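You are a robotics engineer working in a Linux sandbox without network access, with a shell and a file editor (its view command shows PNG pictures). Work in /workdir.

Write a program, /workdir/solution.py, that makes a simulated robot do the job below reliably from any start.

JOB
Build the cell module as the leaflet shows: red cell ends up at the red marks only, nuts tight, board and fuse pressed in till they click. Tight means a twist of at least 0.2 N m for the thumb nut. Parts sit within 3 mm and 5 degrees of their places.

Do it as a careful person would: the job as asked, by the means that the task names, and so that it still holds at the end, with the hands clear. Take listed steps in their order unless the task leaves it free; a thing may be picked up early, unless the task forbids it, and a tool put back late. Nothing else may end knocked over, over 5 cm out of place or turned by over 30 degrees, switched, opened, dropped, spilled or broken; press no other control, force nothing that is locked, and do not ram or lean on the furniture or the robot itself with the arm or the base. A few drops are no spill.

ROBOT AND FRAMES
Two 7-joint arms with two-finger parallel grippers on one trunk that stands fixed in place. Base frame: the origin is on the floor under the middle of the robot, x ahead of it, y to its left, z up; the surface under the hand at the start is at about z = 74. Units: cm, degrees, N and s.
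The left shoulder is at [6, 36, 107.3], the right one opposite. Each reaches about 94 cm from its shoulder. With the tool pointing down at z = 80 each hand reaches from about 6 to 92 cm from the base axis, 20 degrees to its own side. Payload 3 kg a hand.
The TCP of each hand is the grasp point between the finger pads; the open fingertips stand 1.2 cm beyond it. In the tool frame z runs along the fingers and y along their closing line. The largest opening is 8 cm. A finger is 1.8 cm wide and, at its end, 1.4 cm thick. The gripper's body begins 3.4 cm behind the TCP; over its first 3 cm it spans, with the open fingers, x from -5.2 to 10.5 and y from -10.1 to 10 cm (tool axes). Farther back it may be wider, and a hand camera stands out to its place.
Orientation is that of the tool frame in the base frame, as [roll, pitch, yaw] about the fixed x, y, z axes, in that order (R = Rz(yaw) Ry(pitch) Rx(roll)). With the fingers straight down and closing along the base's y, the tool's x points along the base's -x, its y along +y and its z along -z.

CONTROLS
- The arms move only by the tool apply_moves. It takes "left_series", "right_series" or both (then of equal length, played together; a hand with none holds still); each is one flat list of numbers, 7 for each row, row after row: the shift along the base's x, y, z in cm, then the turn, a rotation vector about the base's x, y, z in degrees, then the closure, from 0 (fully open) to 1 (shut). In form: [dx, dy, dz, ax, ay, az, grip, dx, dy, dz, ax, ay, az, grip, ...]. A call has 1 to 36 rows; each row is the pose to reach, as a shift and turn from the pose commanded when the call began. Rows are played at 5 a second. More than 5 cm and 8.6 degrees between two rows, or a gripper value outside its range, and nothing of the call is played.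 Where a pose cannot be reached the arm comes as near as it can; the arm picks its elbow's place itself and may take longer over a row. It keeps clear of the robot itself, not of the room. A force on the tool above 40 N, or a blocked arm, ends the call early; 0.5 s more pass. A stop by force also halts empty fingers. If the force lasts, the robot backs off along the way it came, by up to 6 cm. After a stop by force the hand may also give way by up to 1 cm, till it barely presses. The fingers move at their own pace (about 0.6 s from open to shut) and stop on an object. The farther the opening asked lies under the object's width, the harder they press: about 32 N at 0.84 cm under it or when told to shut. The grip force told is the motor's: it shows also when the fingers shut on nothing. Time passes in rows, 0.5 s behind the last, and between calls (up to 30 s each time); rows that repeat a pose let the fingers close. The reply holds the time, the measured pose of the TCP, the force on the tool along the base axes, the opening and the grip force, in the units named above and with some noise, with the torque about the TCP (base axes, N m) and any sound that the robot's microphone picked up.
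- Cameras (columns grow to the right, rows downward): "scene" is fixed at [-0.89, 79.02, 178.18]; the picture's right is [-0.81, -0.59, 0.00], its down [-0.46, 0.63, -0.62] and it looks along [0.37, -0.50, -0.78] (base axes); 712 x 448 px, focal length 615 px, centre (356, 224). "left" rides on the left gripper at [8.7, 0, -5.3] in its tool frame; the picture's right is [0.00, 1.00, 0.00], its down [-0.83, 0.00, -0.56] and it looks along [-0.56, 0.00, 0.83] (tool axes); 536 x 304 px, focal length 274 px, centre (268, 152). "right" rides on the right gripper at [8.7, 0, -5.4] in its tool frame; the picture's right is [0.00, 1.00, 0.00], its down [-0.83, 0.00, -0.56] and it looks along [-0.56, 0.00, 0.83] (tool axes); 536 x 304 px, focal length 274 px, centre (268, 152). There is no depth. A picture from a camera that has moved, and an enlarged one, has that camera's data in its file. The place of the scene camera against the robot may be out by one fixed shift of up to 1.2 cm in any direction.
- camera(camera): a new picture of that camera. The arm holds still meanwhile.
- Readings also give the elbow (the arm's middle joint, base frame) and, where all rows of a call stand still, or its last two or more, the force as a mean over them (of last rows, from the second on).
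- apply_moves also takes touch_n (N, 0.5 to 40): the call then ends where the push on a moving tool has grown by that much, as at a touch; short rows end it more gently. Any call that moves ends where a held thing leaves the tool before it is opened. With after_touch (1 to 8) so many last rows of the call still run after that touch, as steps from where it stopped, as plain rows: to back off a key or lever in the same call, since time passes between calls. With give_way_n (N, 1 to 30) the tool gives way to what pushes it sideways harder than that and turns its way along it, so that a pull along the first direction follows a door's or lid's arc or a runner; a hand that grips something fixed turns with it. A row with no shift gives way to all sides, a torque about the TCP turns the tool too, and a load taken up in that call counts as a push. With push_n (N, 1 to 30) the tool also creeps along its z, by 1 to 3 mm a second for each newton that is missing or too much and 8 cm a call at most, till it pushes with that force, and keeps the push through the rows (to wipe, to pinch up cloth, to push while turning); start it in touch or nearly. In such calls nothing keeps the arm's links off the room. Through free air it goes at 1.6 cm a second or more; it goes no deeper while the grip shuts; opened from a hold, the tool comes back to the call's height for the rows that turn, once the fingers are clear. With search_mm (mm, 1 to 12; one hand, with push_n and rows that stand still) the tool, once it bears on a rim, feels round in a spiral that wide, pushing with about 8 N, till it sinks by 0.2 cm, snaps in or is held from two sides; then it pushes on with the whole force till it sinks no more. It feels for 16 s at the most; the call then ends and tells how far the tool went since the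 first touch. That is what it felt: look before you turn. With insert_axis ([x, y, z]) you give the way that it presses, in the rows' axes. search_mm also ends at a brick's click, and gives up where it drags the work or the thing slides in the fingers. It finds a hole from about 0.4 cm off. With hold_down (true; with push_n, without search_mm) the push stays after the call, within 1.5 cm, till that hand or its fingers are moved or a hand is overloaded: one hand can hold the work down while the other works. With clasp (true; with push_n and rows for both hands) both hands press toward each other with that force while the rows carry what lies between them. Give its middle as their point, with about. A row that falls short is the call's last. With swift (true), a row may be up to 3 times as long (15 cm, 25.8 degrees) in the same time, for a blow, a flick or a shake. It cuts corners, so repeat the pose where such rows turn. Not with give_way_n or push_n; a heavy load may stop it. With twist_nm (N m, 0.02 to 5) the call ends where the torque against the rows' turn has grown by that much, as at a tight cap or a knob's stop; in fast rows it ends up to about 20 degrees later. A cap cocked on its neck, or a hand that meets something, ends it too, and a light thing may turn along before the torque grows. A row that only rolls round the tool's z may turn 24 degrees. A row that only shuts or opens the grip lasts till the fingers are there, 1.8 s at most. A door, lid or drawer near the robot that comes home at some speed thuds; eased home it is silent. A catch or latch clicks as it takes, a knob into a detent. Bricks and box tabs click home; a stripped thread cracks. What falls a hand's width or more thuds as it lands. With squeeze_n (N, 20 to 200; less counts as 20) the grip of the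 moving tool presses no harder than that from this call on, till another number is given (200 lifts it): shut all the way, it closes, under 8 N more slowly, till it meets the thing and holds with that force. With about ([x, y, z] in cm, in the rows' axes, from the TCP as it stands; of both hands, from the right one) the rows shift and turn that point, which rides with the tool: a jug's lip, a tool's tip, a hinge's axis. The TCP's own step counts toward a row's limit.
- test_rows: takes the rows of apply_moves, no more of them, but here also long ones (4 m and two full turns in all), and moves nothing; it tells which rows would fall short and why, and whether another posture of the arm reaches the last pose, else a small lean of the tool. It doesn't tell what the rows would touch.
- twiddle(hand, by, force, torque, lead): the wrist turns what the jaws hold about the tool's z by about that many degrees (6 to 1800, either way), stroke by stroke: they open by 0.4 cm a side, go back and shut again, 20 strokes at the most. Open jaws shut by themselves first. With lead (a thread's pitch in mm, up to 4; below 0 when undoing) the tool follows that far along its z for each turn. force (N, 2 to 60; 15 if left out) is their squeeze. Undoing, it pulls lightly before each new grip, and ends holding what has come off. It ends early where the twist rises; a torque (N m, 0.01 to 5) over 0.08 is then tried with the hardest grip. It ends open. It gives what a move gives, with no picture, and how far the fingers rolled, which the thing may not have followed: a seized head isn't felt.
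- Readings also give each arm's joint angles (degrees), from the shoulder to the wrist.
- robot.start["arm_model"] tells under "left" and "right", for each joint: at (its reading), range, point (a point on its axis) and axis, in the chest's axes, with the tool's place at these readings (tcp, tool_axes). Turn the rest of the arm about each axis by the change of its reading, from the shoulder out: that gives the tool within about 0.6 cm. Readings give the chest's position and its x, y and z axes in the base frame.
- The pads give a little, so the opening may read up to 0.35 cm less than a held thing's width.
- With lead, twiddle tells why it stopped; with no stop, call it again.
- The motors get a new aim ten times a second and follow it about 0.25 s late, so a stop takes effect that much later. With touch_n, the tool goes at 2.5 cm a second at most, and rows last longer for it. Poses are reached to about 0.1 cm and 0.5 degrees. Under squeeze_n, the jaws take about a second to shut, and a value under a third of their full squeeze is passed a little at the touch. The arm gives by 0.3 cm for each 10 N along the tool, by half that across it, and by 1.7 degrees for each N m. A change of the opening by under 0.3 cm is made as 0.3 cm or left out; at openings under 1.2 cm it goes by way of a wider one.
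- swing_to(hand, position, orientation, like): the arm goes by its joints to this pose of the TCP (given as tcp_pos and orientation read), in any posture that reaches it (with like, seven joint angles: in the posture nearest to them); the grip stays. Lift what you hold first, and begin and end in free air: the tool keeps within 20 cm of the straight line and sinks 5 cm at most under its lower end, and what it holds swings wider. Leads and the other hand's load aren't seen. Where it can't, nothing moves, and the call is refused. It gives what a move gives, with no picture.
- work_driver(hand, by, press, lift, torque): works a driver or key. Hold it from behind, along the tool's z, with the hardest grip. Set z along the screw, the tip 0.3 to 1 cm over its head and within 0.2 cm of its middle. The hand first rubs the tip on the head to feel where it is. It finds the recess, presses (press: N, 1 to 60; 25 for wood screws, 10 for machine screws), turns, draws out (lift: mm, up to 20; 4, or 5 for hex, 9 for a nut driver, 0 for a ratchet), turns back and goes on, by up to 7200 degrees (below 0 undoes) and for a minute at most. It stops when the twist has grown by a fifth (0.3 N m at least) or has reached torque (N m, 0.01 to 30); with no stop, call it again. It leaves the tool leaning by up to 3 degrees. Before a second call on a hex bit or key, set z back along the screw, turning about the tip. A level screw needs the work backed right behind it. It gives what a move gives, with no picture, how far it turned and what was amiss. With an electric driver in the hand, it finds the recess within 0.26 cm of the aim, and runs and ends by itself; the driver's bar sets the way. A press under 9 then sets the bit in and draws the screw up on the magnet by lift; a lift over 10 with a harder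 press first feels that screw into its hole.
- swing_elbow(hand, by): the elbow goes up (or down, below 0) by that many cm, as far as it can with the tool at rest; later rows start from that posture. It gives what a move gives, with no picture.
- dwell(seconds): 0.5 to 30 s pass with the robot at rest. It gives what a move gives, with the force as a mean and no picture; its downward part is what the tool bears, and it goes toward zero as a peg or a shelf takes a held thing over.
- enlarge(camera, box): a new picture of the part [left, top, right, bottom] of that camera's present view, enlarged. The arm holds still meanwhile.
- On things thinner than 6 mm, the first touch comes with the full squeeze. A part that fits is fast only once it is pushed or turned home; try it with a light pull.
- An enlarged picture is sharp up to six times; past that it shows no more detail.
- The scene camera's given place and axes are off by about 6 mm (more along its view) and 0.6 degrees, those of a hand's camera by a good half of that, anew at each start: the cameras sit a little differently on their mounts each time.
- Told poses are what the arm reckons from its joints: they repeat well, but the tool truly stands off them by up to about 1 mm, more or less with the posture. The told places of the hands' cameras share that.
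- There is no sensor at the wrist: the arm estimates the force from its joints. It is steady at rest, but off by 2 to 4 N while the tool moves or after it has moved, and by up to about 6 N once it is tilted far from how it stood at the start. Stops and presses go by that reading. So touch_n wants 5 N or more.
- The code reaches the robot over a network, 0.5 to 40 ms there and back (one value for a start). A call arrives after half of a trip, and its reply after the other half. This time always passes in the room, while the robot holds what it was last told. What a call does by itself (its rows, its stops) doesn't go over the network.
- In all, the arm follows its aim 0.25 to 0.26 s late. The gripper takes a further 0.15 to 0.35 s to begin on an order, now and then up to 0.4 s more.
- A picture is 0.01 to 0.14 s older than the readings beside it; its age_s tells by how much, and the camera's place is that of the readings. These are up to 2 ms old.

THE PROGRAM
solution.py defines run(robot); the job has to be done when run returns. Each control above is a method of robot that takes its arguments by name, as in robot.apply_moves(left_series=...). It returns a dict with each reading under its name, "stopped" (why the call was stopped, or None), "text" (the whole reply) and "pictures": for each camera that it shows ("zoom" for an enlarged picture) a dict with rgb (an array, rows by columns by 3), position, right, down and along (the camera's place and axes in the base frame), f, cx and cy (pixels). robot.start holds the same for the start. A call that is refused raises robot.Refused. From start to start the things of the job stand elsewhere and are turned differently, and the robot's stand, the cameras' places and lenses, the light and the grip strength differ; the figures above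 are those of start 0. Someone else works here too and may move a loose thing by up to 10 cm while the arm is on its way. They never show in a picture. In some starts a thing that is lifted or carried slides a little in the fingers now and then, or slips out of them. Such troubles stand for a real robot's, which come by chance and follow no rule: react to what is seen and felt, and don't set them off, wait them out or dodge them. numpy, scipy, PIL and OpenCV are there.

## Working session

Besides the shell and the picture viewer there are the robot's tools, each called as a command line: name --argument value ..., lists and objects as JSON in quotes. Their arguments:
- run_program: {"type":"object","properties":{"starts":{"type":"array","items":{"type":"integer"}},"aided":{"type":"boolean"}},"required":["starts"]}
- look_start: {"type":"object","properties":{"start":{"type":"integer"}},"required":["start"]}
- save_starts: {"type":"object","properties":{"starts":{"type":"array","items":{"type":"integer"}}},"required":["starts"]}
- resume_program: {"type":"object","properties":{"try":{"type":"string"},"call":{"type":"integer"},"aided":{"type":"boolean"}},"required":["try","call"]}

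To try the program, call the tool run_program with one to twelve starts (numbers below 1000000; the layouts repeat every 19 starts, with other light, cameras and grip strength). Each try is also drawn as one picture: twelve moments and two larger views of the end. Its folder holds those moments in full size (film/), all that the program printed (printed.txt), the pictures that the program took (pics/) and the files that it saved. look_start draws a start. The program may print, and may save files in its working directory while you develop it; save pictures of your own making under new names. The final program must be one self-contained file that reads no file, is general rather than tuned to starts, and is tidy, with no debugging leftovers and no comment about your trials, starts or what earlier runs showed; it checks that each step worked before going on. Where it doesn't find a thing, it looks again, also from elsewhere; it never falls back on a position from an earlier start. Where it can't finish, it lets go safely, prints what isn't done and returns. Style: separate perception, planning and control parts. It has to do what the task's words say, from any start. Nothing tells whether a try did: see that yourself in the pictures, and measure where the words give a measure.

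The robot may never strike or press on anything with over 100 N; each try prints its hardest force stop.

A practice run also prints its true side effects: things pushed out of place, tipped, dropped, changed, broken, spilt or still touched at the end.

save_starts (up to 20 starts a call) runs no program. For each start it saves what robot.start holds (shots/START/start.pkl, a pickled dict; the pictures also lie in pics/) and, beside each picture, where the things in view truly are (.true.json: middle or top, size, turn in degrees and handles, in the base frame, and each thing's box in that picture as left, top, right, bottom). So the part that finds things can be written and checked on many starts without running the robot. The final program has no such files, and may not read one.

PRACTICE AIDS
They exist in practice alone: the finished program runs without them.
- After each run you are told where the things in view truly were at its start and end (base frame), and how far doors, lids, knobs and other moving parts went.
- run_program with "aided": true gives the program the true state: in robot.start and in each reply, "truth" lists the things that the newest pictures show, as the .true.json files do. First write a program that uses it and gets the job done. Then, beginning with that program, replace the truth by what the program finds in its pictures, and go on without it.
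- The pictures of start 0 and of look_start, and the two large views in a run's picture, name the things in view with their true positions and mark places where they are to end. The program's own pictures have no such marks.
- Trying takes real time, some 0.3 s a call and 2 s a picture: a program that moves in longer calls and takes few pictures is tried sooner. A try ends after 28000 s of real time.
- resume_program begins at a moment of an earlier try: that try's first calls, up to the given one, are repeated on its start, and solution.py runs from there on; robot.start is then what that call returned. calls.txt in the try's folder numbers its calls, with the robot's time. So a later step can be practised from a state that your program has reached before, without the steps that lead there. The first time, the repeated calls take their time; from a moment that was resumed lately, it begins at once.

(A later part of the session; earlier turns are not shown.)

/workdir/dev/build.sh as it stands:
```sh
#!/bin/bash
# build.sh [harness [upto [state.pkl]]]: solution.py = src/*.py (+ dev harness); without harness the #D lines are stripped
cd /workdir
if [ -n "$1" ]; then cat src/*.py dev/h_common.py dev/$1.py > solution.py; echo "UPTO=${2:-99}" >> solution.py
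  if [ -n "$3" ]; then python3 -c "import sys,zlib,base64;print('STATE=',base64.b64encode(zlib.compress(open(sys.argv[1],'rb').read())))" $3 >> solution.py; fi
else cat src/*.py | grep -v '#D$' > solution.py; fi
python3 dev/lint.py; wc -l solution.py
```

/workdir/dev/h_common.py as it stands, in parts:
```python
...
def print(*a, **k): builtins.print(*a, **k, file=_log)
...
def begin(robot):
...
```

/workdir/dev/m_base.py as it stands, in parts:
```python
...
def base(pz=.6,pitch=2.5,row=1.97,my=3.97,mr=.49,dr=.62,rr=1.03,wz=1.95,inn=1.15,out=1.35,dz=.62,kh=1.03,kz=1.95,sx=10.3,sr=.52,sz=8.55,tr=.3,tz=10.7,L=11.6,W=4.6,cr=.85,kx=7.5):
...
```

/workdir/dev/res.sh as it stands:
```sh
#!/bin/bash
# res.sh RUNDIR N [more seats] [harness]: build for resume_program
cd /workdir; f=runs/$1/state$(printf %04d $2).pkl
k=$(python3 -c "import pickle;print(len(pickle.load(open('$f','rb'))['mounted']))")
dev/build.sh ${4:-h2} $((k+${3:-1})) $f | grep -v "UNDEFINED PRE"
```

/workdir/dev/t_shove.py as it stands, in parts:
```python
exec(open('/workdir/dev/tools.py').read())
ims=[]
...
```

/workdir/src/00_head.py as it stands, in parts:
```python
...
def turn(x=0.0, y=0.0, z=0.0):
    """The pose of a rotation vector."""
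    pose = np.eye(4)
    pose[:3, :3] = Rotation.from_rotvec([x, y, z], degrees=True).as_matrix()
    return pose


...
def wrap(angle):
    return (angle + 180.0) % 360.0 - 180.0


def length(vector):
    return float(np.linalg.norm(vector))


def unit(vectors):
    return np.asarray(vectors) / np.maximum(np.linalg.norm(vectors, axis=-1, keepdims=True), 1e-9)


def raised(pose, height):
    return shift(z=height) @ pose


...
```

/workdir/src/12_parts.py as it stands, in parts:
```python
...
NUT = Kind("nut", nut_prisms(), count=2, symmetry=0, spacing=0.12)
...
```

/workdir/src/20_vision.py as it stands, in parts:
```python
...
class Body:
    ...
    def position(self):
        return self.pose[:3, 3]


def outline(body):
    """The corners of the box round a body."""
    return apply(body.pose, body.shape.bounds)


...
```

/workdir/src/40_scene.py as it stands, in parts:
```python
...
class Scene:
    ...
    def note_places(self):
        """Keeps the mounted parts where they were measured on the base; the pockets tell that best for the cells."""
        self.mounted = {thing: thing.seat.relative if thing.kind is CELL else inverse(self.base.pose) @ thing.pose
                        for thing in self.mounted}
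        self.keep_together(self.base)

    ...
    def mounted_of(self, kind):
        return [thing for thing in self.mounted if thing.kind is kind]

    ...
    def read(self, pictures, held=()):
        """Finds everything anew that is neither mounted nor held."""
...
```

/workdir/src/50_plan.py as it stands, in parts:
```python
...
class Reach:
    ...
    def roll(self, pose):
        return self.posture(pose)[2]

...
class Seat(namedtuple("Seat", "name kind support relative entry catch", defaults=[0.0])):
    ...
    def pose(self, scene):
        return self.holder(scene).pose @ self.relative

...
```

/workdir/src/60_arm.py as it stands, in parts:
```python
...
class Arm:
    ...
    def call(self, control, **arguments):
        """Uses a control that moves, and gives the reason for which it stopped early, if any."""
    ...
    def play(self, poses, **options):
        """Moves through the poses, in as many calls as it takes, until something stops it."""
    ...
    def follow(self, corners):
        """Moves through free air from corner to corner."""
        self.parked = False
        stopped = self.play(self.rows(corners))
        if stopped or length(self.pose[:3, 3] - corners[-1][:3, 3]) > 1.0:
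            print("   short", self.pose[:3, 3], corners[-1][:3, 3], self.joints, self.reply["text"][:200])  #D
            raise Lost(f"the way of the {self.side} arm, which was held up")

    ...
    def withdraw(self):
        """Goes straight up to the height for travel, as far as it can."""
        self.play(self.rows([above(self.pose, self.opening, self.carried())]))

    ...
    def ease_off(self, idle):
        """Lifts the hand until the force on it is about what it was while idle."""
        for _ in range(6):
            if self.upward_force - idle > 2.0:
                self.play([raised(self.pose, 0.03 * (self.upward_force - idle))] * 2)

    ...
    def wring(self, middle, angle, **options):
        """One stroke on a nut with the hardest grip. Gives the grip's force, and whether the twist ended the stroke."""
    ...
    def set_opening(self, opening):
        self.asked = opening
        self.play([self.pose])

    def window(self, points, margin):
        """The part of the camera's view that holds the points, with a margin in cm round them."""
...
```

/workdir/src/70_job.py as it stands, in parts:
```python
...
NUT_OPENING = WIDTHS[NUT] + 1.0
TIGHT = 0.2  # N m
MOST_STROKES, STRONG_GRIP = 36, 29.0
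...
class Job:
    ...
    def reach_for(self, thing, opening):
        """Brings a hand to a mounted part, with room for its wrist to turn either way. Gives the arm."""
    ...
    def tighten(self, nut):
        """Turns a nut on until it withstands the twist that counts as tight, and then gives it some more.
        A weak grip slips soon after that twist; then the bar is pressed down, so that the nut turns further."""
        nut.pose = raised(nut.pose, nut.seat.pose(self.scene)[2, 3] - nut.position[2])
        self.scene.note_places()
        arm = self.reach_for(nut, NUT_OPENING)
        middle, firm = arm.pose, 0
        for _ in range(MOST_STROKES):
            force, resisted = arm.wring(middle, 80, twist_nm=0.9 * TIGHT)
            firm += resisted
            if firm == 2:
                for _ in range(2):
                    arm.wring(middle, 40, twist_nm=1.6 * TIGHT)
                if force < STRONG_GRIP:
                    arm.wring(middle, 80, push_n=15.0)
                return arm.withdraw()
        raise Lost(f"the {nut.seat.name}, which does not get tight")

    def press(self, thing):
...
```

```bash
cd /workdir; for r in 040 041 042 043 044 045 046; do echo "--- $r"; cut -c1-200 runs/${r}_start7/printed.txt | head -24; done; sed -n '/^def run/,$p' runs/046_start7/solution.py | grep -v STATE | tail -32 | cut -c1-200
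```

```text
--- 040
3.9 [(0.1, '-', 55), (0.15, '-', 4), (0.2, '-', '-'), (0.25, '-', '-'), (0.3, '-', 6), (0.35, '-', '-'), (0.4, '-', '-'), (0.5, '-', '-')]
0.0 [(0.1, 1, 5), (0.15, '-', 5), (0.2, 39, 8), (0.25, 6, 43), (0.3, 14, 7), (0.35, '-', '-'), (0.4, '-', '-'), (0.5, '-', '-')]
3.9 [(0.1, 25, '-'), (0.15, '-', '-'), (0.2, '-', '-'), (0.25, '-', '-'), (0.3, '-', '-'), (0.35, '-', '-'), (0.4, '-', '-'), (0.5, '-', '-')]
0.0 [(0.1, 0, 2), (0.15, 1, 3), (0.2, 3, 3), (0.25, 18, '-'), (0.3, '-', '-'), (0.35, '-', '-'), (0.4, '-', '-'), (0.5, '-', '-')]
--- 041
{'name': 'thumb nut', 'centre': [65.5, 8.4, 84.3], 'size': [2.5, 2.5, 1.4], 'yaw': -178.0, 'tilt': 0, 'foot_top_z': [83.6, 85.0]}
[(0.2, 4, 3), (None, 60, 27), (None, 60, 18), (0.2, 25, 10), (None, 60, 11), (None, 60, 14), (0.25, 3, 0), (None, 59, 12), (None, 60, 15), (0.25, 5, 0), (None, 60, 14), (None, 60, 16), (0.3, 60, 12)] 
[(0.2, 60, -1), (None, 60, 0), (None, 60, 0), (0.2, 33, -1), (None, 60, 0), (None, 60, -1), (0.25, 18, 0), (None, 60, 0), (None, 60, -1), (0.25, 3, 0), (None, 60, 0), (None, 60, 0), (0.3, 60, -1)] [59
[(0.2, 2, 0), (None, 60, 4), (None, 60, 5), (0.2, 4, 0), (None, 60, 13), (None, 60, 1), (0.25, 4, 0), (None, 60, 6), (None, 60, 3), (0.25, 34, 1), (None, 60, 2), (None, 60, 2), (0.3, 60, 12)] [65.6, 8
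[(0.2, 13, 0), (None, 60, 0), (None, 60, -1), (0.2, 11, 1), (None, 60, 0), (None, 60, 0), (0.25, 35, 0), (None, 60, 0), (None, 60, 0), (0.25, 11, 0), (None, 60, -1), (None, 60, 1), (0.3, 40, -1)] [58.
--- 042
state 541
Traceback (most recent call last):
  File "solution.py", line 2251, in run
    a=job.reach_for(nut,WIDTHS[NUT]+1.4);mid=a.pose;t=truth(a,nut);out=[];print(t['centre'],t['foot_top_z'])
                                                      ~~~~~^^^^^^^
  File "solution.py", line 2249, in truth
    t=min(T,key=lambda t:length(np.array(t['centre'])-nut.position));return t
ValueError: min() iterable argument is empty
--- 043
[65.4, 8.7, 84.2] [83.5, 84.9]
[80, 79, 80, 35, 2] [65.5, 8.8, 84.1]
[58.8, -10.5, 84.2] [83.5, 84.9]
[66, 5, 3, 2] [58.8, -10.5, 84.1]
[65.5, 8.8, 84.1] [83.4, 84.8]
[1, 0, 1] [65.5, 8.8, 84.1]
[58.8, -10.4, 84.1] [83.4, 84.9]
[2, 1, 2] [58.8, -10.4, 84.1]
state 677
--- 044
[65.5, 8.8, 84.1] -134.0
slow [(0.0, (0.31, 21.8)), (0.0, (0.08, 21.8)), (1.0, (0.03, 21.9))] [65.5, 8.8, 84.1]
top [(0.0, (0.23, np.float64(1.15))), (1.0, (0.21, np.float64(1.16))), (0.0, (0.09, np.float64(1.16)))] [65.9, 9.0, 84.1]
fast8 [(0.0, (0.15, 21.7)), (0.0, (0.01, 21.8)), (0.0, (0.2, 22.1))] [65.6, 8.8, 84.1]
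Traceback (most recent call last):
  File "solution.py", line 2267, in run
    rep('slow',lambda:stroke(4));rep('top',top);rep('fast8',lambda:stroke(8));rep('fast24',lambda:stroke(24));rep('closing',closing)
                                                                              ~~~^^^^^^^^^^^^^^^^^^^^^^^^^^^^
  File "solution.py", line 2253, in rep
    x=f();a.set_opening(3.9);a.follow([raised(mid,max(0,a.pose[2,3]-mid[2,3]))]);a.follow([mid]);u=truth(a,nut);out.append((round(wrap(t[0]['yaw']-u['yaw']),1),x));t[0]=u
  File "solution.py", line 2267, in <lambda>
    rep('slow',lambda:stroke(4));rep('top',top);rep('fast8',lambda:stroke(8));rep('fast24',lambda:stroke(24));rep('closing',closing)
                                                                                                  ~~~~~~^^^^
  File "solution.py", line 2259, in stroke
    a.play([mid@turn(z=k)@off for k in range(-48+step,49,step)]);return round(mom()-m,3),a.reply[a.side+'_finger_force']
    ~~~~~~^^^^^^^^^^^^^^^^^^^^^^^^^^^^^^^^^^^^^^^^^^^^^^^^^^^^^^
  File "solution.py", line 1602, in play
    stopped = self.call("apply_moves", **self.series(poses[:count]), **options)
  File "solution.py", line 1579, in call
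    reply = self.ask(control, **arguments)
--- 045
[65.5, 8.8, 84.1] -134.0
slow [(0.0, (0.18, 0.11, 22.4)), (0.0, (0.2, 0.09, 21.9)), (1.0, (0.15, 0.04, 21.9)), (0.0, (0.14, -0.02, 22.4)), (1.0, (0.16, 0.06, 22.6)), (0.0, (0.11, 0.04, 22.0))] [65.5, 8.8, 84.1]
fast16 [(1.0, (0.01, 0.0, 22.3)), (0.0, (0.06, 0.02, 22.5)), (0.0, (-0.02, -0.02, 22.1))] [65.6, 8.9, 84.1]
closing [(0.0, None), (0.0, None), (1.0, None)] [65.6, 8.9, 84.1]
twiddle [(0.0, (None, None)), (0.0, (None, None))] [65.5, 8.9, 84.1]
edge+ [(3.0, (-0.01, 0.0, 17.3)), (54.0, (0.0, -0.02, 17.5))] [58.6, -11.4, 84.1]
edge- [(2.0, (0.04, 0.02, 17.0)), (0.0, (0.0, -0.01, 17.1))] [58.7, -11.2, 84.1]
--- 046
[65.5, 8.8, 84.1] -25.0
decay [(0.0, [(0.0, 0.11), (1.0, 0.08), (2.0, 0.09), (3.1, 0.05), (4.1, 0.05), (5.1, 0.05)]), (0.0, [(0.0, 0.08), (1.0, 0.12), (2.1, 0.07), (3.1, 0.0), (4.1, 0.03), (5.1, 0.07)]), (1.0, [(0.0, 0.08), 
top [(0.0, (0.0, 31.9, 1.2)), (1.0, (-0.06, 31.8, 1.2)), (0.0, (0.09, 28.7, 1.19)), (0.0, (0.21, 31.6, 1.18))] [65.6, 8.8, 84.1]
onbar [(-4.0, (-0.2, (2.9, 2.47))), (19.0, (-0.2, (29.3, 2.51))), (23.0, (-0.2, (4.0, 2.5))), (8.0, (-0.2, (28.4, 2.51)))] [65.7, 8.8, 84.1]
        a.mount.pose, a.parked, a.asked, a.load, a.hold, a.grip = d['mount'], d['parked'], d['asked'], T(d['load']), d['hold'], d['grip'] and Grip(*d['grip'])
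    return robot, job, st['done']
def run(robot):
    robot,job,done=begin(robot);print=builtins.print
    def truth(a,nut):
        b=np.array(a.window(outline(nut),0.2));c=(b[:2]+b[2:])/2;robot.enlarge(camera=a.side,box=[*(c-[16,9]),*(c+[16,9])]);T=[t for t in robot.last['truth'] if 'nut' in str(t.get('name',t))]
        t=dict(min(T,key=lambda t:length(np.array(t['centre'])-nut.position)));B=[t for t in robot.last['truth'] if 'bar' in t['name'] or 'base' in t['name']]
        t['yaw']-=B[0]['yaw'] if B else 0;return t
    nut=job.scene.mounted_of(NUT)[0]
    a=job.reach_for(nut,WIDTHS[NUT]+1.4);mid=a.pose;t=[truth(a,nut)];print(t[0]['centre'],t[0]['yaw'])
    def rep(tag,f,n=3):
        out=[]
        for _ in range(n):
            x=f();a.set_opening(3.9);a.follow([raised(mid,max(0,a.pose[2,3]-mid[2,3]))]);a.follow([mid]);u=truth(a,nut);out.append((round(wrap(t[0]['yaw']-u['yaw']),1),x));t[0]=u
        print(tag,out,t[0]['centre'])
    M=lambda:a.reply[a.side+'_moment'][2]
    def decay():
        a.follow([mid@turn(z=-48)]);a.set_opening(0.)
        a.play([mid@turn(z=k) for k in range(-44,49,4)]);ms=[(a.reply['time_s'],M())]
        for _ in range(5): a.call('dwell',seconds=0.5);ms.append((a.reply['time_s'],M()))
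        a.set_opening(3.9);a.call('dwell',seconds=2.);return [(round(x-ms[0][0],1),round(m-M(),2)) for x,m in ms]
    def onbar():
        a.follow([mid@turn(z=-24)]);a.creep(raised(a.pose,-1.),0.1);z=a.pose[2,3]-mid[2,3]
        a.play([a.pose]*8,push_n=30.);a.set_opening(0.);p=a.pose;f=a.reply[a.side+'_wrist_force'][2],a.opening
        a.play([p@turn(z=k) for k in range(4,50,4)],push_n=30.);a.set_opening(3.9);a.play([raised(a.pose,1.2)]*3);return float(round(z,2)),f
    def top():
        up=raised(mid,1.6);a.follow([up,up@turn(z=-24)]);a.set_opening(2.1);a.creep(raised(a.pose,-1.),0.1);z=a.pose[2,3]-mid[2,3]
        a.play([a.pose]*8,push_n=30.);p=a.pose;m=M()
        a.play([p@turn(z=k) for k in range(4,50,4)],push_n=30.);m=M()-m;f=a.reply[a.side+'_wrist_force'][2];a.play([raised(a.pose,1.5)]*3);return round(m,3),f,float(round(z,2))
    rep('decay',decay,4);rep('top',top,4);rep('onbar',onbar,4)
    a.withdraw()
UPTO=99
```

```bash
cd /workdir; for d in runs/06[12]_*; do echo $d $(grep -m1 wring $d/log.txt | awk '{print $5}') $(grep -m1 "fasten first" $d/log.txt); done; cat > dev/h6.py <<'EOF'
def run(robot):
    robot,job,done=begin(robot);print=builtins.print
    def truth(a,nut):
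        b=np.array(a.window(outline(nut),0.2));c=(b[:2]+b[2:])/2;robot.enlarge(camera=a.side,box=[*(c-[16,9]),*(c+[16,9])]);T=[t for t in robot.last['truth'] if 'nut' in str(t.get('name',t))]
        t=dict(min(T,key=lambda t:length(np.array(t['centre'])-nut.position)));B=[t for t in robot.last['truth'] if 'bar' in t['name'] or 'base' in t['name']]
        t['yaw']-=B[0]['yaw'] if B else 0;return t['yaw']
    def go(nut,plan):
        nut.pose = raised(nut.pose, nut.seat.pose(job.scene)[2, 3] - nut.position[2]);job.scene.note_places()
        a=job.reach_for(nut,NUT_OPENING);mid=a.pose;t=truth(a,nut);out=[]
        for sq,n,push in plan:
            row=[]
            for _ in range(n):
                a.follow([mid@turn(z=-40)]);idle=a.upward_force;a.asked=0.;a.play([a.pose]*8,squeeze_n=sq);f=a.squeeze
                a.play([a.pose@turn(z=r) for r in np.arange(4.,81,4.)],**({'push_n':push} if push else {}));m=a.reply[a.side+'_moment'][2]
                if push: a.ease_off(idle)
                a.set_opening(NUT_OPENING);m-=a.reply[a.side+'_moment'][2];a.follow([mid]);u=truth(a,nut);row.append('%.0f/%.2f'%(wrap(t-u),m));t=u
            out.append('%.0fN p%s: %s'%(f,push,' '.join(row)))
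        print(nut.seat.name,' | '.join(out));a.withdraw()
    A,B=job.scene.mounted_of(NUT)
    go(B,[(22.,5,0)]);go(A,[(22.,6,0)]);go(B,[(22.,3,0),(22.,2,15.),(22.,1,0),(26.,2,0),(30.,2,0),(35.,2,0),(200.,4,0)])
    go(A,[(22.,2,0),(26.,3,0),(30.,3,0),(35.,3,0),(200.,5,0)])
EOF
```

```text
runs/061_start41 36.1 == 16 fasten first nut call 642 real 689
runs/061_start42 35.3 == 16 fasten first nut call 871 real 1112
runs/061_start43 28.1 == 16 fasten first nut call 775 real 791
runs/061_start44 28.1 == 16 fasten first nut call 552 real 575
runs/061_start45 39.5 == 16 fasten first nut call 593 real 661
runs/061_start46 25.2 == 16 fasten first nut call 695 real 798
runs/061_start47 31.7 == 16 fasten first nut call 592 real 626
runs/061_start48
runs/062_start41 36.0 == 16 fasten first nut call 681 real 792
runs/062_start48 39.9 == 16 fasten first nut call 733 real 903
runs/062_start49 41.4 == 16 fasten first nut call 941 real 1075
runs/062_start50
runs/062_start51 21.8 == 16 fasten first nut call 615 real 716
runs/062_start52
runs/062_start53 33.3 == 16 fasten first nut call 667 real 775
runs/062_start54 26.4 == 16 fasten first nut call 686 real 815
```

```bash
cd /workdir; dev/res.sh 062_start48 733 1 h6
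```

```text
2594 solution.py
```

resume_program --try "062_start48" --call 733 --aided true

```text
start 48: the program crashed; ended at 1341 s after 11 calls; force stops 0; side effects: none; picture: runs/066_start48/film.png
truly, at the start (base frame, cm): battery base middle [56.4, 0.8, 79.4], turned -89.0 degrees; battery cell middle [52.5, 29.0, 77.9], turned 90.0 degrees; battery cell middle [42.5, 25.0, 77.9], turned 137.0 degrees; battery cell middle [65.7, 29.8, 77.5], turned -83.0 degrees; battery cell middle [47.5, 29.0, 77.9], turned -129.0 degrees; battery cell middle [42.5, 33.0, 77.9], turned -82.0 degrees; battery cell middle [52.5, 21.0, 77.9], turned -35.0 degrees; battery cell middle [43.0, 5.5, 77.5], turned -69.0 degrees; battery cell middle [59.0, 38.5, 77.5], turned -173.0 degrees; battery cell middle [42.5, 21.0, 77.9], turned 106.0 degrees; battery cell middle [58.2, 15.3, 77.5], turned 56.0 degrees; battery cell middle [47.5, 25.0, 77.9], turned -160.0 degrees; battery cell middle [42.5, 29.0, 77.9], turned -113.0 degrees; battery cell middle [52.5, 33.0, 77.9], turned -66.0 degrees; long contact strip middle [38.3, -32.0, 74.7], turned 86.0 degrees; short contact strip middle [44.5, -10.9, 74.7], turned -90.0 degrees
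truly, at the end (base frame, cm): battery base middle [56.5, 0.8, 79.4], turned -89.0 degrees; battery cell middle [58.2, 8.3, 78.2], turned -56.0 degrees; battery cell middle [54.4, 3.2, 78.2], turned -111.0 degrees; battery cell middle [58.5, -4.2, 78.2], turned -157.0 degrees; battery cell middle [54.4, 5.7, 78.2], turned -49.0 degrees; battery cell middle [54.6, -1.8, 78.2], turned -68.0 degrees; battery cell middle [58.5, -1.6, 78.2], turned 146.0 degrees; battery cell middle [54.6, 0.7, 78.2], turned 102.0 degrees; battery cell middle [54.3, 8.2, 78.2], turned 42.0 degrees; battery cell middle [54.6, -4.3, 78.2], turned 172.0 degrees; battery cell middle [54.7, -6.8, 78.2], turned -142.0 degrees; battery cell middle [58.3, 5.7, 78.2], turned -94.0 degrees; long contact strip middle [54.5, 0.7, 81.8], turned -89.0 degrees; short contact strip middle [58.4, 2.1, 81.8], turned -89.0 degrees; clamp bar middle [56.5, 0.8, 83.6], turned -89.0 degrees; thumb nut middle [56.7, -9.4, 84.2], turned 125.0 degrees
Traceback (most recent call last):
  File "solution.py", line 2591, in run
    go(B,[(22.,5,0)]);go(A,[(22.,6,0)]);go(B,[(22.,3,0),(22.,2,15.),(22.,1,0),(26.,2,0),(30.,2,0),(35.,2,0),(200.,4,0)])
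    ~~^^^^^^^^^^^^^^^
  File "solution.py", line 2580, in go
    a=job.reach_for(nut,NUT_OPENING);mid=a.pose;t=truth(a,nut);out=[]
                                                  ~~~~~^^^^^^^
  File "solution.py", line 2576, in truth
    t=dict(min(T,key=lambda t:length(np.array(t['centre'])-nut.position)));B=[t for t in robot.last['truth'] if 'bar' in t['name'] or 'base' in t['name']]
           ~~~^^^^^^^^^^^^^^^^^^^^^^^^^^^^^^^^^^^^^^^^^^^^^^^^^^^^^^^^^^^
ValueError: min() iterable argument is empty
```

```bash
cd /workdir; dev/res.sh 062_start49 941 1 h6
```

```text
2594 solution.py
```

resume_program --try "062_start49" --call 941 --aided true

```text
start 49: the program crashed; ended at 1671 s after 11 calls; force stops 0; side effects: none; picture: runs/067_start49/film.png
truly, at the start (base frame, cm): battery base middle [59.1, -5.4, 79.4], turned -92.0 degrees; battery cell middle [65.4, 29.6, 77.5], turned 48.0 degrees; battery cell middle [47.5, 15.0, 77.9], turned 137.0 degrees; battery cell middle [69.6, 17.1, 75.0], turned 90.0 degrees; battery cell middle [52.5, 19.0, 77.9], turned -129.0 degrees; battery cell middle [54.9, 32.4, 77.5], turned -102.0 degrees; battery cell middle [57.5, 11.0, 77.9], turned -35.0 degrees; battery cell middle [52.5, 11.0, 77.9], turned 12.0 degrees; battery cell middle [73.1, 21.3, 77.5], turned -46.0 degrees; battery cell middle [47.5, 11.0, 77.9], turned 106.0 degrees; battery cell middle [62.5, 11.0, 77.9], turned 153.0 degrees; battery cell middle [52.5, 15.0, 77.9], turned -160.0 degrees; battery cell middle [38.8, 18.3, 77.5], turned 73.0 degrees; battery cell middle [57.5, 23.0, 77.9], turned -66.0 degrees; long contact strip middle [45.4, -22.9, 74.7], turned 52.0 degrees; short contact strip middle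 [46.4, -42.1, 74.7], turned 91.0 degrees
truly, at the end (base frame, cm): battery base middle [58.9, -5.4, 79.4], turned -92.0 degrees; battery cell middle [57.2, 2.0, 78.2], turned 26.0 degrees; battery cell middle [61.1, 2.0, 78.2], turned 128.0 degrees; battery cell middle [57.1, -0.4, 78.2], turned -148.0 degrees; battery cell middle [56.9, -10.4, 78.2], turned -52.0 degrees; battery cell middle [60.9, -3.0, 78.2], turned -21.0 degrees; battery cell middle [56.9, -7.8, 78.2], turned 137.0 degrees; battery cell middle [56.9, -5.4, 78.2], turned -177.0 degrees; battery cell middle [56.8, -12.8, 78.2], turned 56.0 degrees; battery cell middle [61.0, -0.5, 78.2], turned -82.0 degrees; long contact strip middle [57.0, -5.3, 81.8], turned -92.0 degrees; short contact strip middle [60.8, -4.2, 81.8], turned 88.0 degrees; clamp bar middle [58.9, -5.4, 83.6], turned -91.0 degrees; thumb nut middle [58.6, -15.6, 84.2], turned 151.0 degrees; thumb nut middle [59.2, 4.8, 84.2], turned -65.0 degrees; protection board middle [65.3, -29.2, 74.6], turned -93.0 degrees
Traceback (most recent call last):
  File "solution.py", line 2591, in run
    go(B,[(22.,5,0)]);go(A,[(22.,6,0)]);go(B,[(22.,3,0),(22.,2,15.),(22.,1,0),(26.,2,0),(30.,2,0),(35.,2,0),(200.,4,0)])
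    ~~^^^^^^^^^^^^^^^
  File "solution.py", line 2580, in go
    a=job.reach_for(nut,NUT_OPENING);mid=a.pose;t=truth(a,nut);out=[]
                                                  ~~~~~^^^^^^^
  File "solution.py", line 2576, in truth
    t=dict(min(T,key=lambda t:length(np.array(t['centre'])-nut.position)));B=[t for t in robot.last['truth'] if 'bar' in t['name'] or 'base' in t['name']]
           ~~~^^^^^^^^^^^^^^^^^^^^^^^^^^^^^^^^^^^^^^^^^^^^^^^^^^^^^^^^^^^
ValueError: min() iterable argument is empty
```

```bash
cd /workdir; python3 - <<'EOF'
s=open('dev/h6.py').read()
s=s.replace("""        b=np.array(a.window(outline(nut),0.2));c=(b[:2]+b[2:])/2;robot.enlarge(camera=a.side,box=[*(c-[16,9]),*(c+[16,9])]);T=[t for t in robot.last['truth'] if 'nut' in str(t.get('name',t))]
""","""        here=a.pose;best=sorted((here@turn(z=k) for k in range(-180,180,20) if abs(a.reach.roll(here@turn(z=k)))<140),key=lambda p:-p[:3,0]@unit(job.scene.base.position-nut.position))
        for p in best[:6]:
            a.follow([p]);b=np.array(a.window(outline(nut),0.2));c=(b[:2]+b[2:])/2;robot.enlarge(camera=a.side,box=[*(c-[16,9]),*(c+[16,9])]);T=[t for t in robot.last['truth'] if 'nut' in str(t.get('name',t))]
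            if T: break
            print([t['name'][-5:] for t in robot.last['truth']])
""")
open('dev/h6.py','w').write(s)
EOF
dev/res.sh 062_start49 941 1 h6
```

```text
2598 solution.py
```

resume_program --try "062_start49" --call 941 --aided true

```text
start 49: the program ran to its end; ended at 2584 s after 365 calls; force stops 0; side effects: none; picture: runs/068_start49/film.png
truly, at the start (base frame, cm): battery base middle [59.1, -5.4, 79.4], turned -92.0 degrees; battery cell middle [65.4, 29.6, 77.5], turned 48.0 degrees; battery cell middle [47.5, 15.0, 77.9], turned 137.0 degrees; battery cell middle [69.6, 17.1, 75.0], turned 90.0 degrees; battery cell middle [52.5, 19.0, 77.9], turned -129.0 degrees; battery cell middle [54.9, 32.4, 77.5], turned -102.0 degrees; battery cell middle [57.5, 11.0, 77.9], turned -35.0 degrees; battery cell middle [52.5, 11.0, 77.9], turned 12.0 degrees; battery cell middle [73.1, 21.3, 77.5], turned -46.0 degrees; battery cell middle [47.5, 11.0, 77.9], turned 106.0 degrees; battery cell middle [62.5, 11.0, 77.9], turned 153.0 degrees; battery cell middle [52.5, 15.0, 77.9], turned -160.0 degrees; battery cell middle [38.8, 18.3, 77.5], turned 73.0 degrees; battery cell middle [57.5, 23.0, 77.9], turned -66.0 degrees; long contact strip middle [45.4, -22.9, 74.7], turned 52.0 degrees; short contact strip middle [46.4, -42.1, 74.7], turned 91.0 degrees
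truly, at the end (base frame, cm): battery base middle [59.0, -5.4, 79.4], turned -93.0 degrees; battery cell middle [57.5, 2.1, 78.2], turned 25.0 degrees; battery cell middle [57.4, -0.3, 78.2], turned -150.0 degrees; battery cell middle [57.3, -2.7, 78.2], turned -134.0 degrees; battery cell middle [56.8, -10.2, 78.2], turned -54.0 degrees; battery cell middle [57.0, -7.7, 78.2], turned 135.0 degrees; battery cell middle [57.1, -5.3, 78.2], turned -178.0 degrees; battery cell middle [56.7, -12.7, 78.2], turned 55.0 degrees; long contact strip middle [57.1, -5.2, 81.9], turned -94.0 degrees; short contact strip middle [61.0, -4.2, 81.8], turned 86.0 degrees; clamp bar middle [59.1, -5.3, 83.6], turned -93.0 degrees; thumb nut middle [58.5, -15.5, 84.1], turned -145.0 degrees; thumb nut middle [59.6, 4.8, 84.1], turned 143.0 degrees; protection board middle [65.3, -29.2, 74.6], turned -93.0 degrees; fuse middle [65.2, -51.4, 74.4], turned 165.0 degrees; cell holder middle [55.0, 17.0, 74.7], turned -90.0 degrees
second nut 19N p0: 80/0.04 80/0.04 56/0.14 5/0.21 2/0.08
first nut 20N p0: 78/0.09 43/0.22 9/0.13 2/0.02 4/0.26 4/0.10
second nut 20N p0: 0/0.18 1/0.10 0/0.09 | 19N p15.0: 37/0.29 34/0.26 | 21N p0: 0/0.10 | 23N p0: 0/0.21 0/0.26 | 27N p0: 0/0.13 0/0.19 | 33N p0: 0/0.20 0/0.14 | 41N p0: 0/0.37 0/0.29 0/0.33 0/0.10
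first nut 20N p0: 1/0.11 -1/0.16 | 24N p0: 1/0.12 0/0.04 1/0.19 | 24N p0: 0/0.11 1/0.06 0/0.27 | 32N p0: 1/0.13 1/-0.16 1/0.25 | 41N p0: 1/0.20 1/0.14 1/0.01 2/0.32 1/0.23
```

```bash
cd /workdir; python3 - <<'EOF'
s=open('dev/h6.py').read()
s=s.replace("""                a.follow([mid@turn(z=-40)]);idle=a.upward_force;a.asked=0.;a.play([a.pose]*8,squeeze_n=sq);f=a.squeeze
                a.play([a.pose@turn(z=r) for r in np.arange(4.,81,4.)],**({'push_n':push} if push else {}));m=a.reply[a.side+'_moment'][2]
""","""                sg=-0.25 if push is None else 1
                a.follow([mid@turn(z=-40*sg)]);idle=a.upward_force;a.asked=0.;a.play([a.pose]*8,squeeze_n=sq);f=a.squeeze
                a.play([a.pose@turn(z=r*sg) for r in np.arange(4.,81,4.)],**({'push_n':push} if push else {}));m=a.reply[a.side+'_moment'][2]
""")
s=s[:s.index("    go(B,[(22.,5,0)])")]+"""    LOOSE=[(20.,1,None),(25.,1,None),(31.,1,None),(200.,1,None)]
    go(B,[(23.,4,0)]);go(A,[(23.,4,0)])
    go(B,[(23.,1,0),*LOOSE,(200.,3,0),*LOOSE,(23.,3,0),(23.,1,15.),(23.,1,0),*LOOSE,(23.,3,0),(23.,3,15.),*LOOSE])
    a=job.reach_for(A,NUT_OPENING);a.play([a.pose],squeeze_n=200.)
    for f,tq in ((20,None),(20,None),(20,0.15),(20,0.2),(20,0.3),(20,0.5)):
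        for k in (1,):
            a.call('twiddle',hand=a.side,by=-40,force=60);a.call('twiddle',hand=a.side,by=120,force=f,**({'torque':tq} if tq else {}));print(f,tq,a.reply['text'].split('time_s')[0][:300].strip())
"""
open('dev/h6.py','w').write(s)
EOF
dev/res.sh 062_start49 941 1 h6
```

```text
2604 solution.py
```

resume_program --try "062_start49" --call 941 --aided true

```text
start 49: the program ran to its end; ended at 2665 s after 353 calls; force stops 0; side effects: none; picture: runs/069_start49/film.png
truly, at the start (base frame, cm): battery base middle [59.1, -5.4, 79.4], turned -92.0 degrees; battery cell middle [65.4, 29.6, 77.5], turned 48.0 degrees; battery cell middle [47.5, 15.0, 77.9], turned 137.0 degrees; battery cell middle [69.6, 17.1, 75.0], turned 90.0 degrees; battery cell middle [52.5, 19.0, 77.9], turned -129.0 degrees; battery cell middle [54.9, 32.4, 77.5], turned -102.0 degrees; battery cell middle [57.5, 11.0, 77.9], turned -35.0 degrees; battery cell middle [52.5, 11.0, 77.9], turned 12.0 degrees; battery cell middle [73.1, 21.3, 77.5], turned -46.0 degrees; battery cell middle [47.5, 11.0, 77.9], turned 106.0 degrees; battery cell middle [62.5, 11.0, 77.9], turned 153.0 degrees; battery cell middle [52.5, 15.0, 77.9], turned -160.0 degrees; battery cell middle [38.8, 18.3, 77.5], turned 73.0 degrees; battery cell middle [57.5, 23.0, 77.9], turned -66.0 degrees; long contact strip middle [45.4, -22.9, 74.7], turned 52.0 degrees; short contact strip middle [46.4, -42.1, 74.7], turned 91.0 degrees
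truly, at the end (base frame, cm): battery base middle [59.1, -5.4, 79.4], turned -92.0 degrees; battery cell middle [57.5, 2.1, 78.2], turned 26.0 degrees; battery cell middle [57.4, -0.3, 78.2], turned -148.0 degrees; battery cell middle [57.3, -2.8, 78.2], turned -133.0 degrees; battery cell middle [57.0, -10.3, 78.2], turned -53.0 degrees; battery cell middle [57.1, -7.8, 78.2], turned 136.0 degrees; battery cell middle [57.3, -5.3, 78.2], turned -176.0 degrees; battery cell middle [56.9, -12.7, 78.2], turned 56.0 degrees; long contact strip middle [57.2, -5.3, 81.9], turned -93.0 degrees; short contact strip middle [61.1, -4.2, 81.8], turned 88.0 degrees; clamp bar middle [59.2, -5.3, 83.6], turned -92.0 degrees; thumb nut middle [58.8, -15.6, 84.1], turned -156.0 degrees; thumb nut middle [59.5, 4.8, 84.1], turned 143.0 degrees; protection board middle [65.3, -29.2, 74.6], turned -93.0 degrees; fuse middle [65.2, -51.4, 74.4], turned 165.0 degrees; cell holder middle [55.0, 17.0, 74.7], turned -90.0 degrees
second nut 20N p0: 80/-0.07 80/-0.02 58/0.11 3/0.08
first nut 20N p0: 79/0.08 53/0.15 21/0.01 1/0.25
second nut 24N p0: 0/0.13 | 20N pNone: 0/-0.28 | 24N pNone: -1/-0.21 | 28N pNone: -1/-0.20 | 41N pNone: -1/-0.18 | 41N p0: 1/0.20 1/0.30 1/0.27 | 18N pNone: -1/-0.08 | 24N pNone: -1/-0.20 | 28N pNone: -1/-0.20 | 41N pNone: -1/-0.34 | 20N p0: 0/0.12 1/0.07 0/0.24 | 20N p15.0: 42/0.30 | 20N p0: 0/0.04 | 18N pNone: 0/-0.13 | 23N pNone: 0/-0.14 | 29N pNone: -1/-0.19 | 41N pNone: -1/-0.18 | 20N p0: 1/0.14 0/-0.04 0/0.16 | 24N p15.0: 19/0.28 12/0.39 18/0.48 | 20N pNone: 0/-0.14 | 23N pNone: -1/-0.19 | 28N pNone: 0/-0.10 | 41N pNone: 0/-0.20
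20 None 
20 None 
20 0.15 
20 0.2 
20 0.3 
20 0.5
```

```bash
cd /workdir; grep twiddle runs/069_start49/log.txt | cut -c1-250; tail -22 runs/069_start49/calls.txt | cut -c1-100 | tr '\n' ';'
```

```text
   call 1283 twiddle STOP it turns too hard, or the strokes slip, at about 0.37 N m | sound None
   call 1284 twiddle STOP it turns too hard, or the strokes slip, at about 0.35 N m | sound None
   call 1285 twiddle STOP it turns too hard, or the strokes slip, at about 0.39 N m | sound None
   call 1286 twiddle STOP it turns too hard, or the strokes slip, at about 0.39 N m | sound None
   call 1287 twiddle STOP it turns too hard, or the strokes slip, at about 0.32 N m | sound None
   call 1288 twiddle STOP the twist at the wrist rose to the torque asked for | sound None
   call 1289 twiddle STOP it turns too hard, or the strokes slip, at about 0.40 N m | sound None
   call 1290 twiddle STOP the twist at the wrist rose to the torque asked for | sound None
   call 1291 twiddle STOP it turns too hard, or the strokes slip, at about 0.36 N m | sound None
   call 1293 twiddle STOP it turns too hard, or the strokes slip, at about 0.35 N m | sound None
1273 2481.0 s test_rows;1274 2485.1 s apply_moves;1275 2485.2 s enlarge;1276 2485.2 s test_rows;1277 2487.9 s apply_moves;1278 2487.9 s enlarge;1279 2488.1 s test_rows;1280 2492.0 s apply_moves;1281 2493.5 s apply_moves;1282 2494.2 s apply_moves;1283 2506.7 s twiddle;1284 2527.2 s twiddle;1285 2540.1 s twiddle;1286 2560.6 s twiddle;1287 2573.1 s twiddle;1288 2585.7 s twiddle;1289 2598.2 s twiddle;1290 2612.5 s twiddle;1291 2625.0 s twiddle;1292 2643.4 s twiddle;1293 2656.9 s twiddle;1294 2665.2 s twiddle;
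```

```bash
cd /workdir; cat > /tmp/e.py <<'EOF'
import sys;sys.path.insert(0,'/workdir/dev');from ed import *
sub('70','''                for _ in range(2):
                    arm.wring(middle, 40, twist_nm=1.6 * TIGHT)
                if force < STRONG_GRIP:
                    arm.wring(middle, 80, push_n=15.0)
                return''','''                if force < STRONG_GRIP:
                    arm.wring(middle, 80, push_n=15.0)
                for _ in range(2):
                    arm.wring(middle, 40, twist_nm=(2.0 if force < STRONG_GRIP else 1.6) * TIGHT)
                return''')
sub('70','(2.0 if force < STRONG_GRIP else 1.6) * TIGHT','2 * TIGHT')
EOF
python3 /tmp/e.py; dev/build.sh h2
```

```text
UNDEFINED PRE in run 2572
2592 solution.py
```

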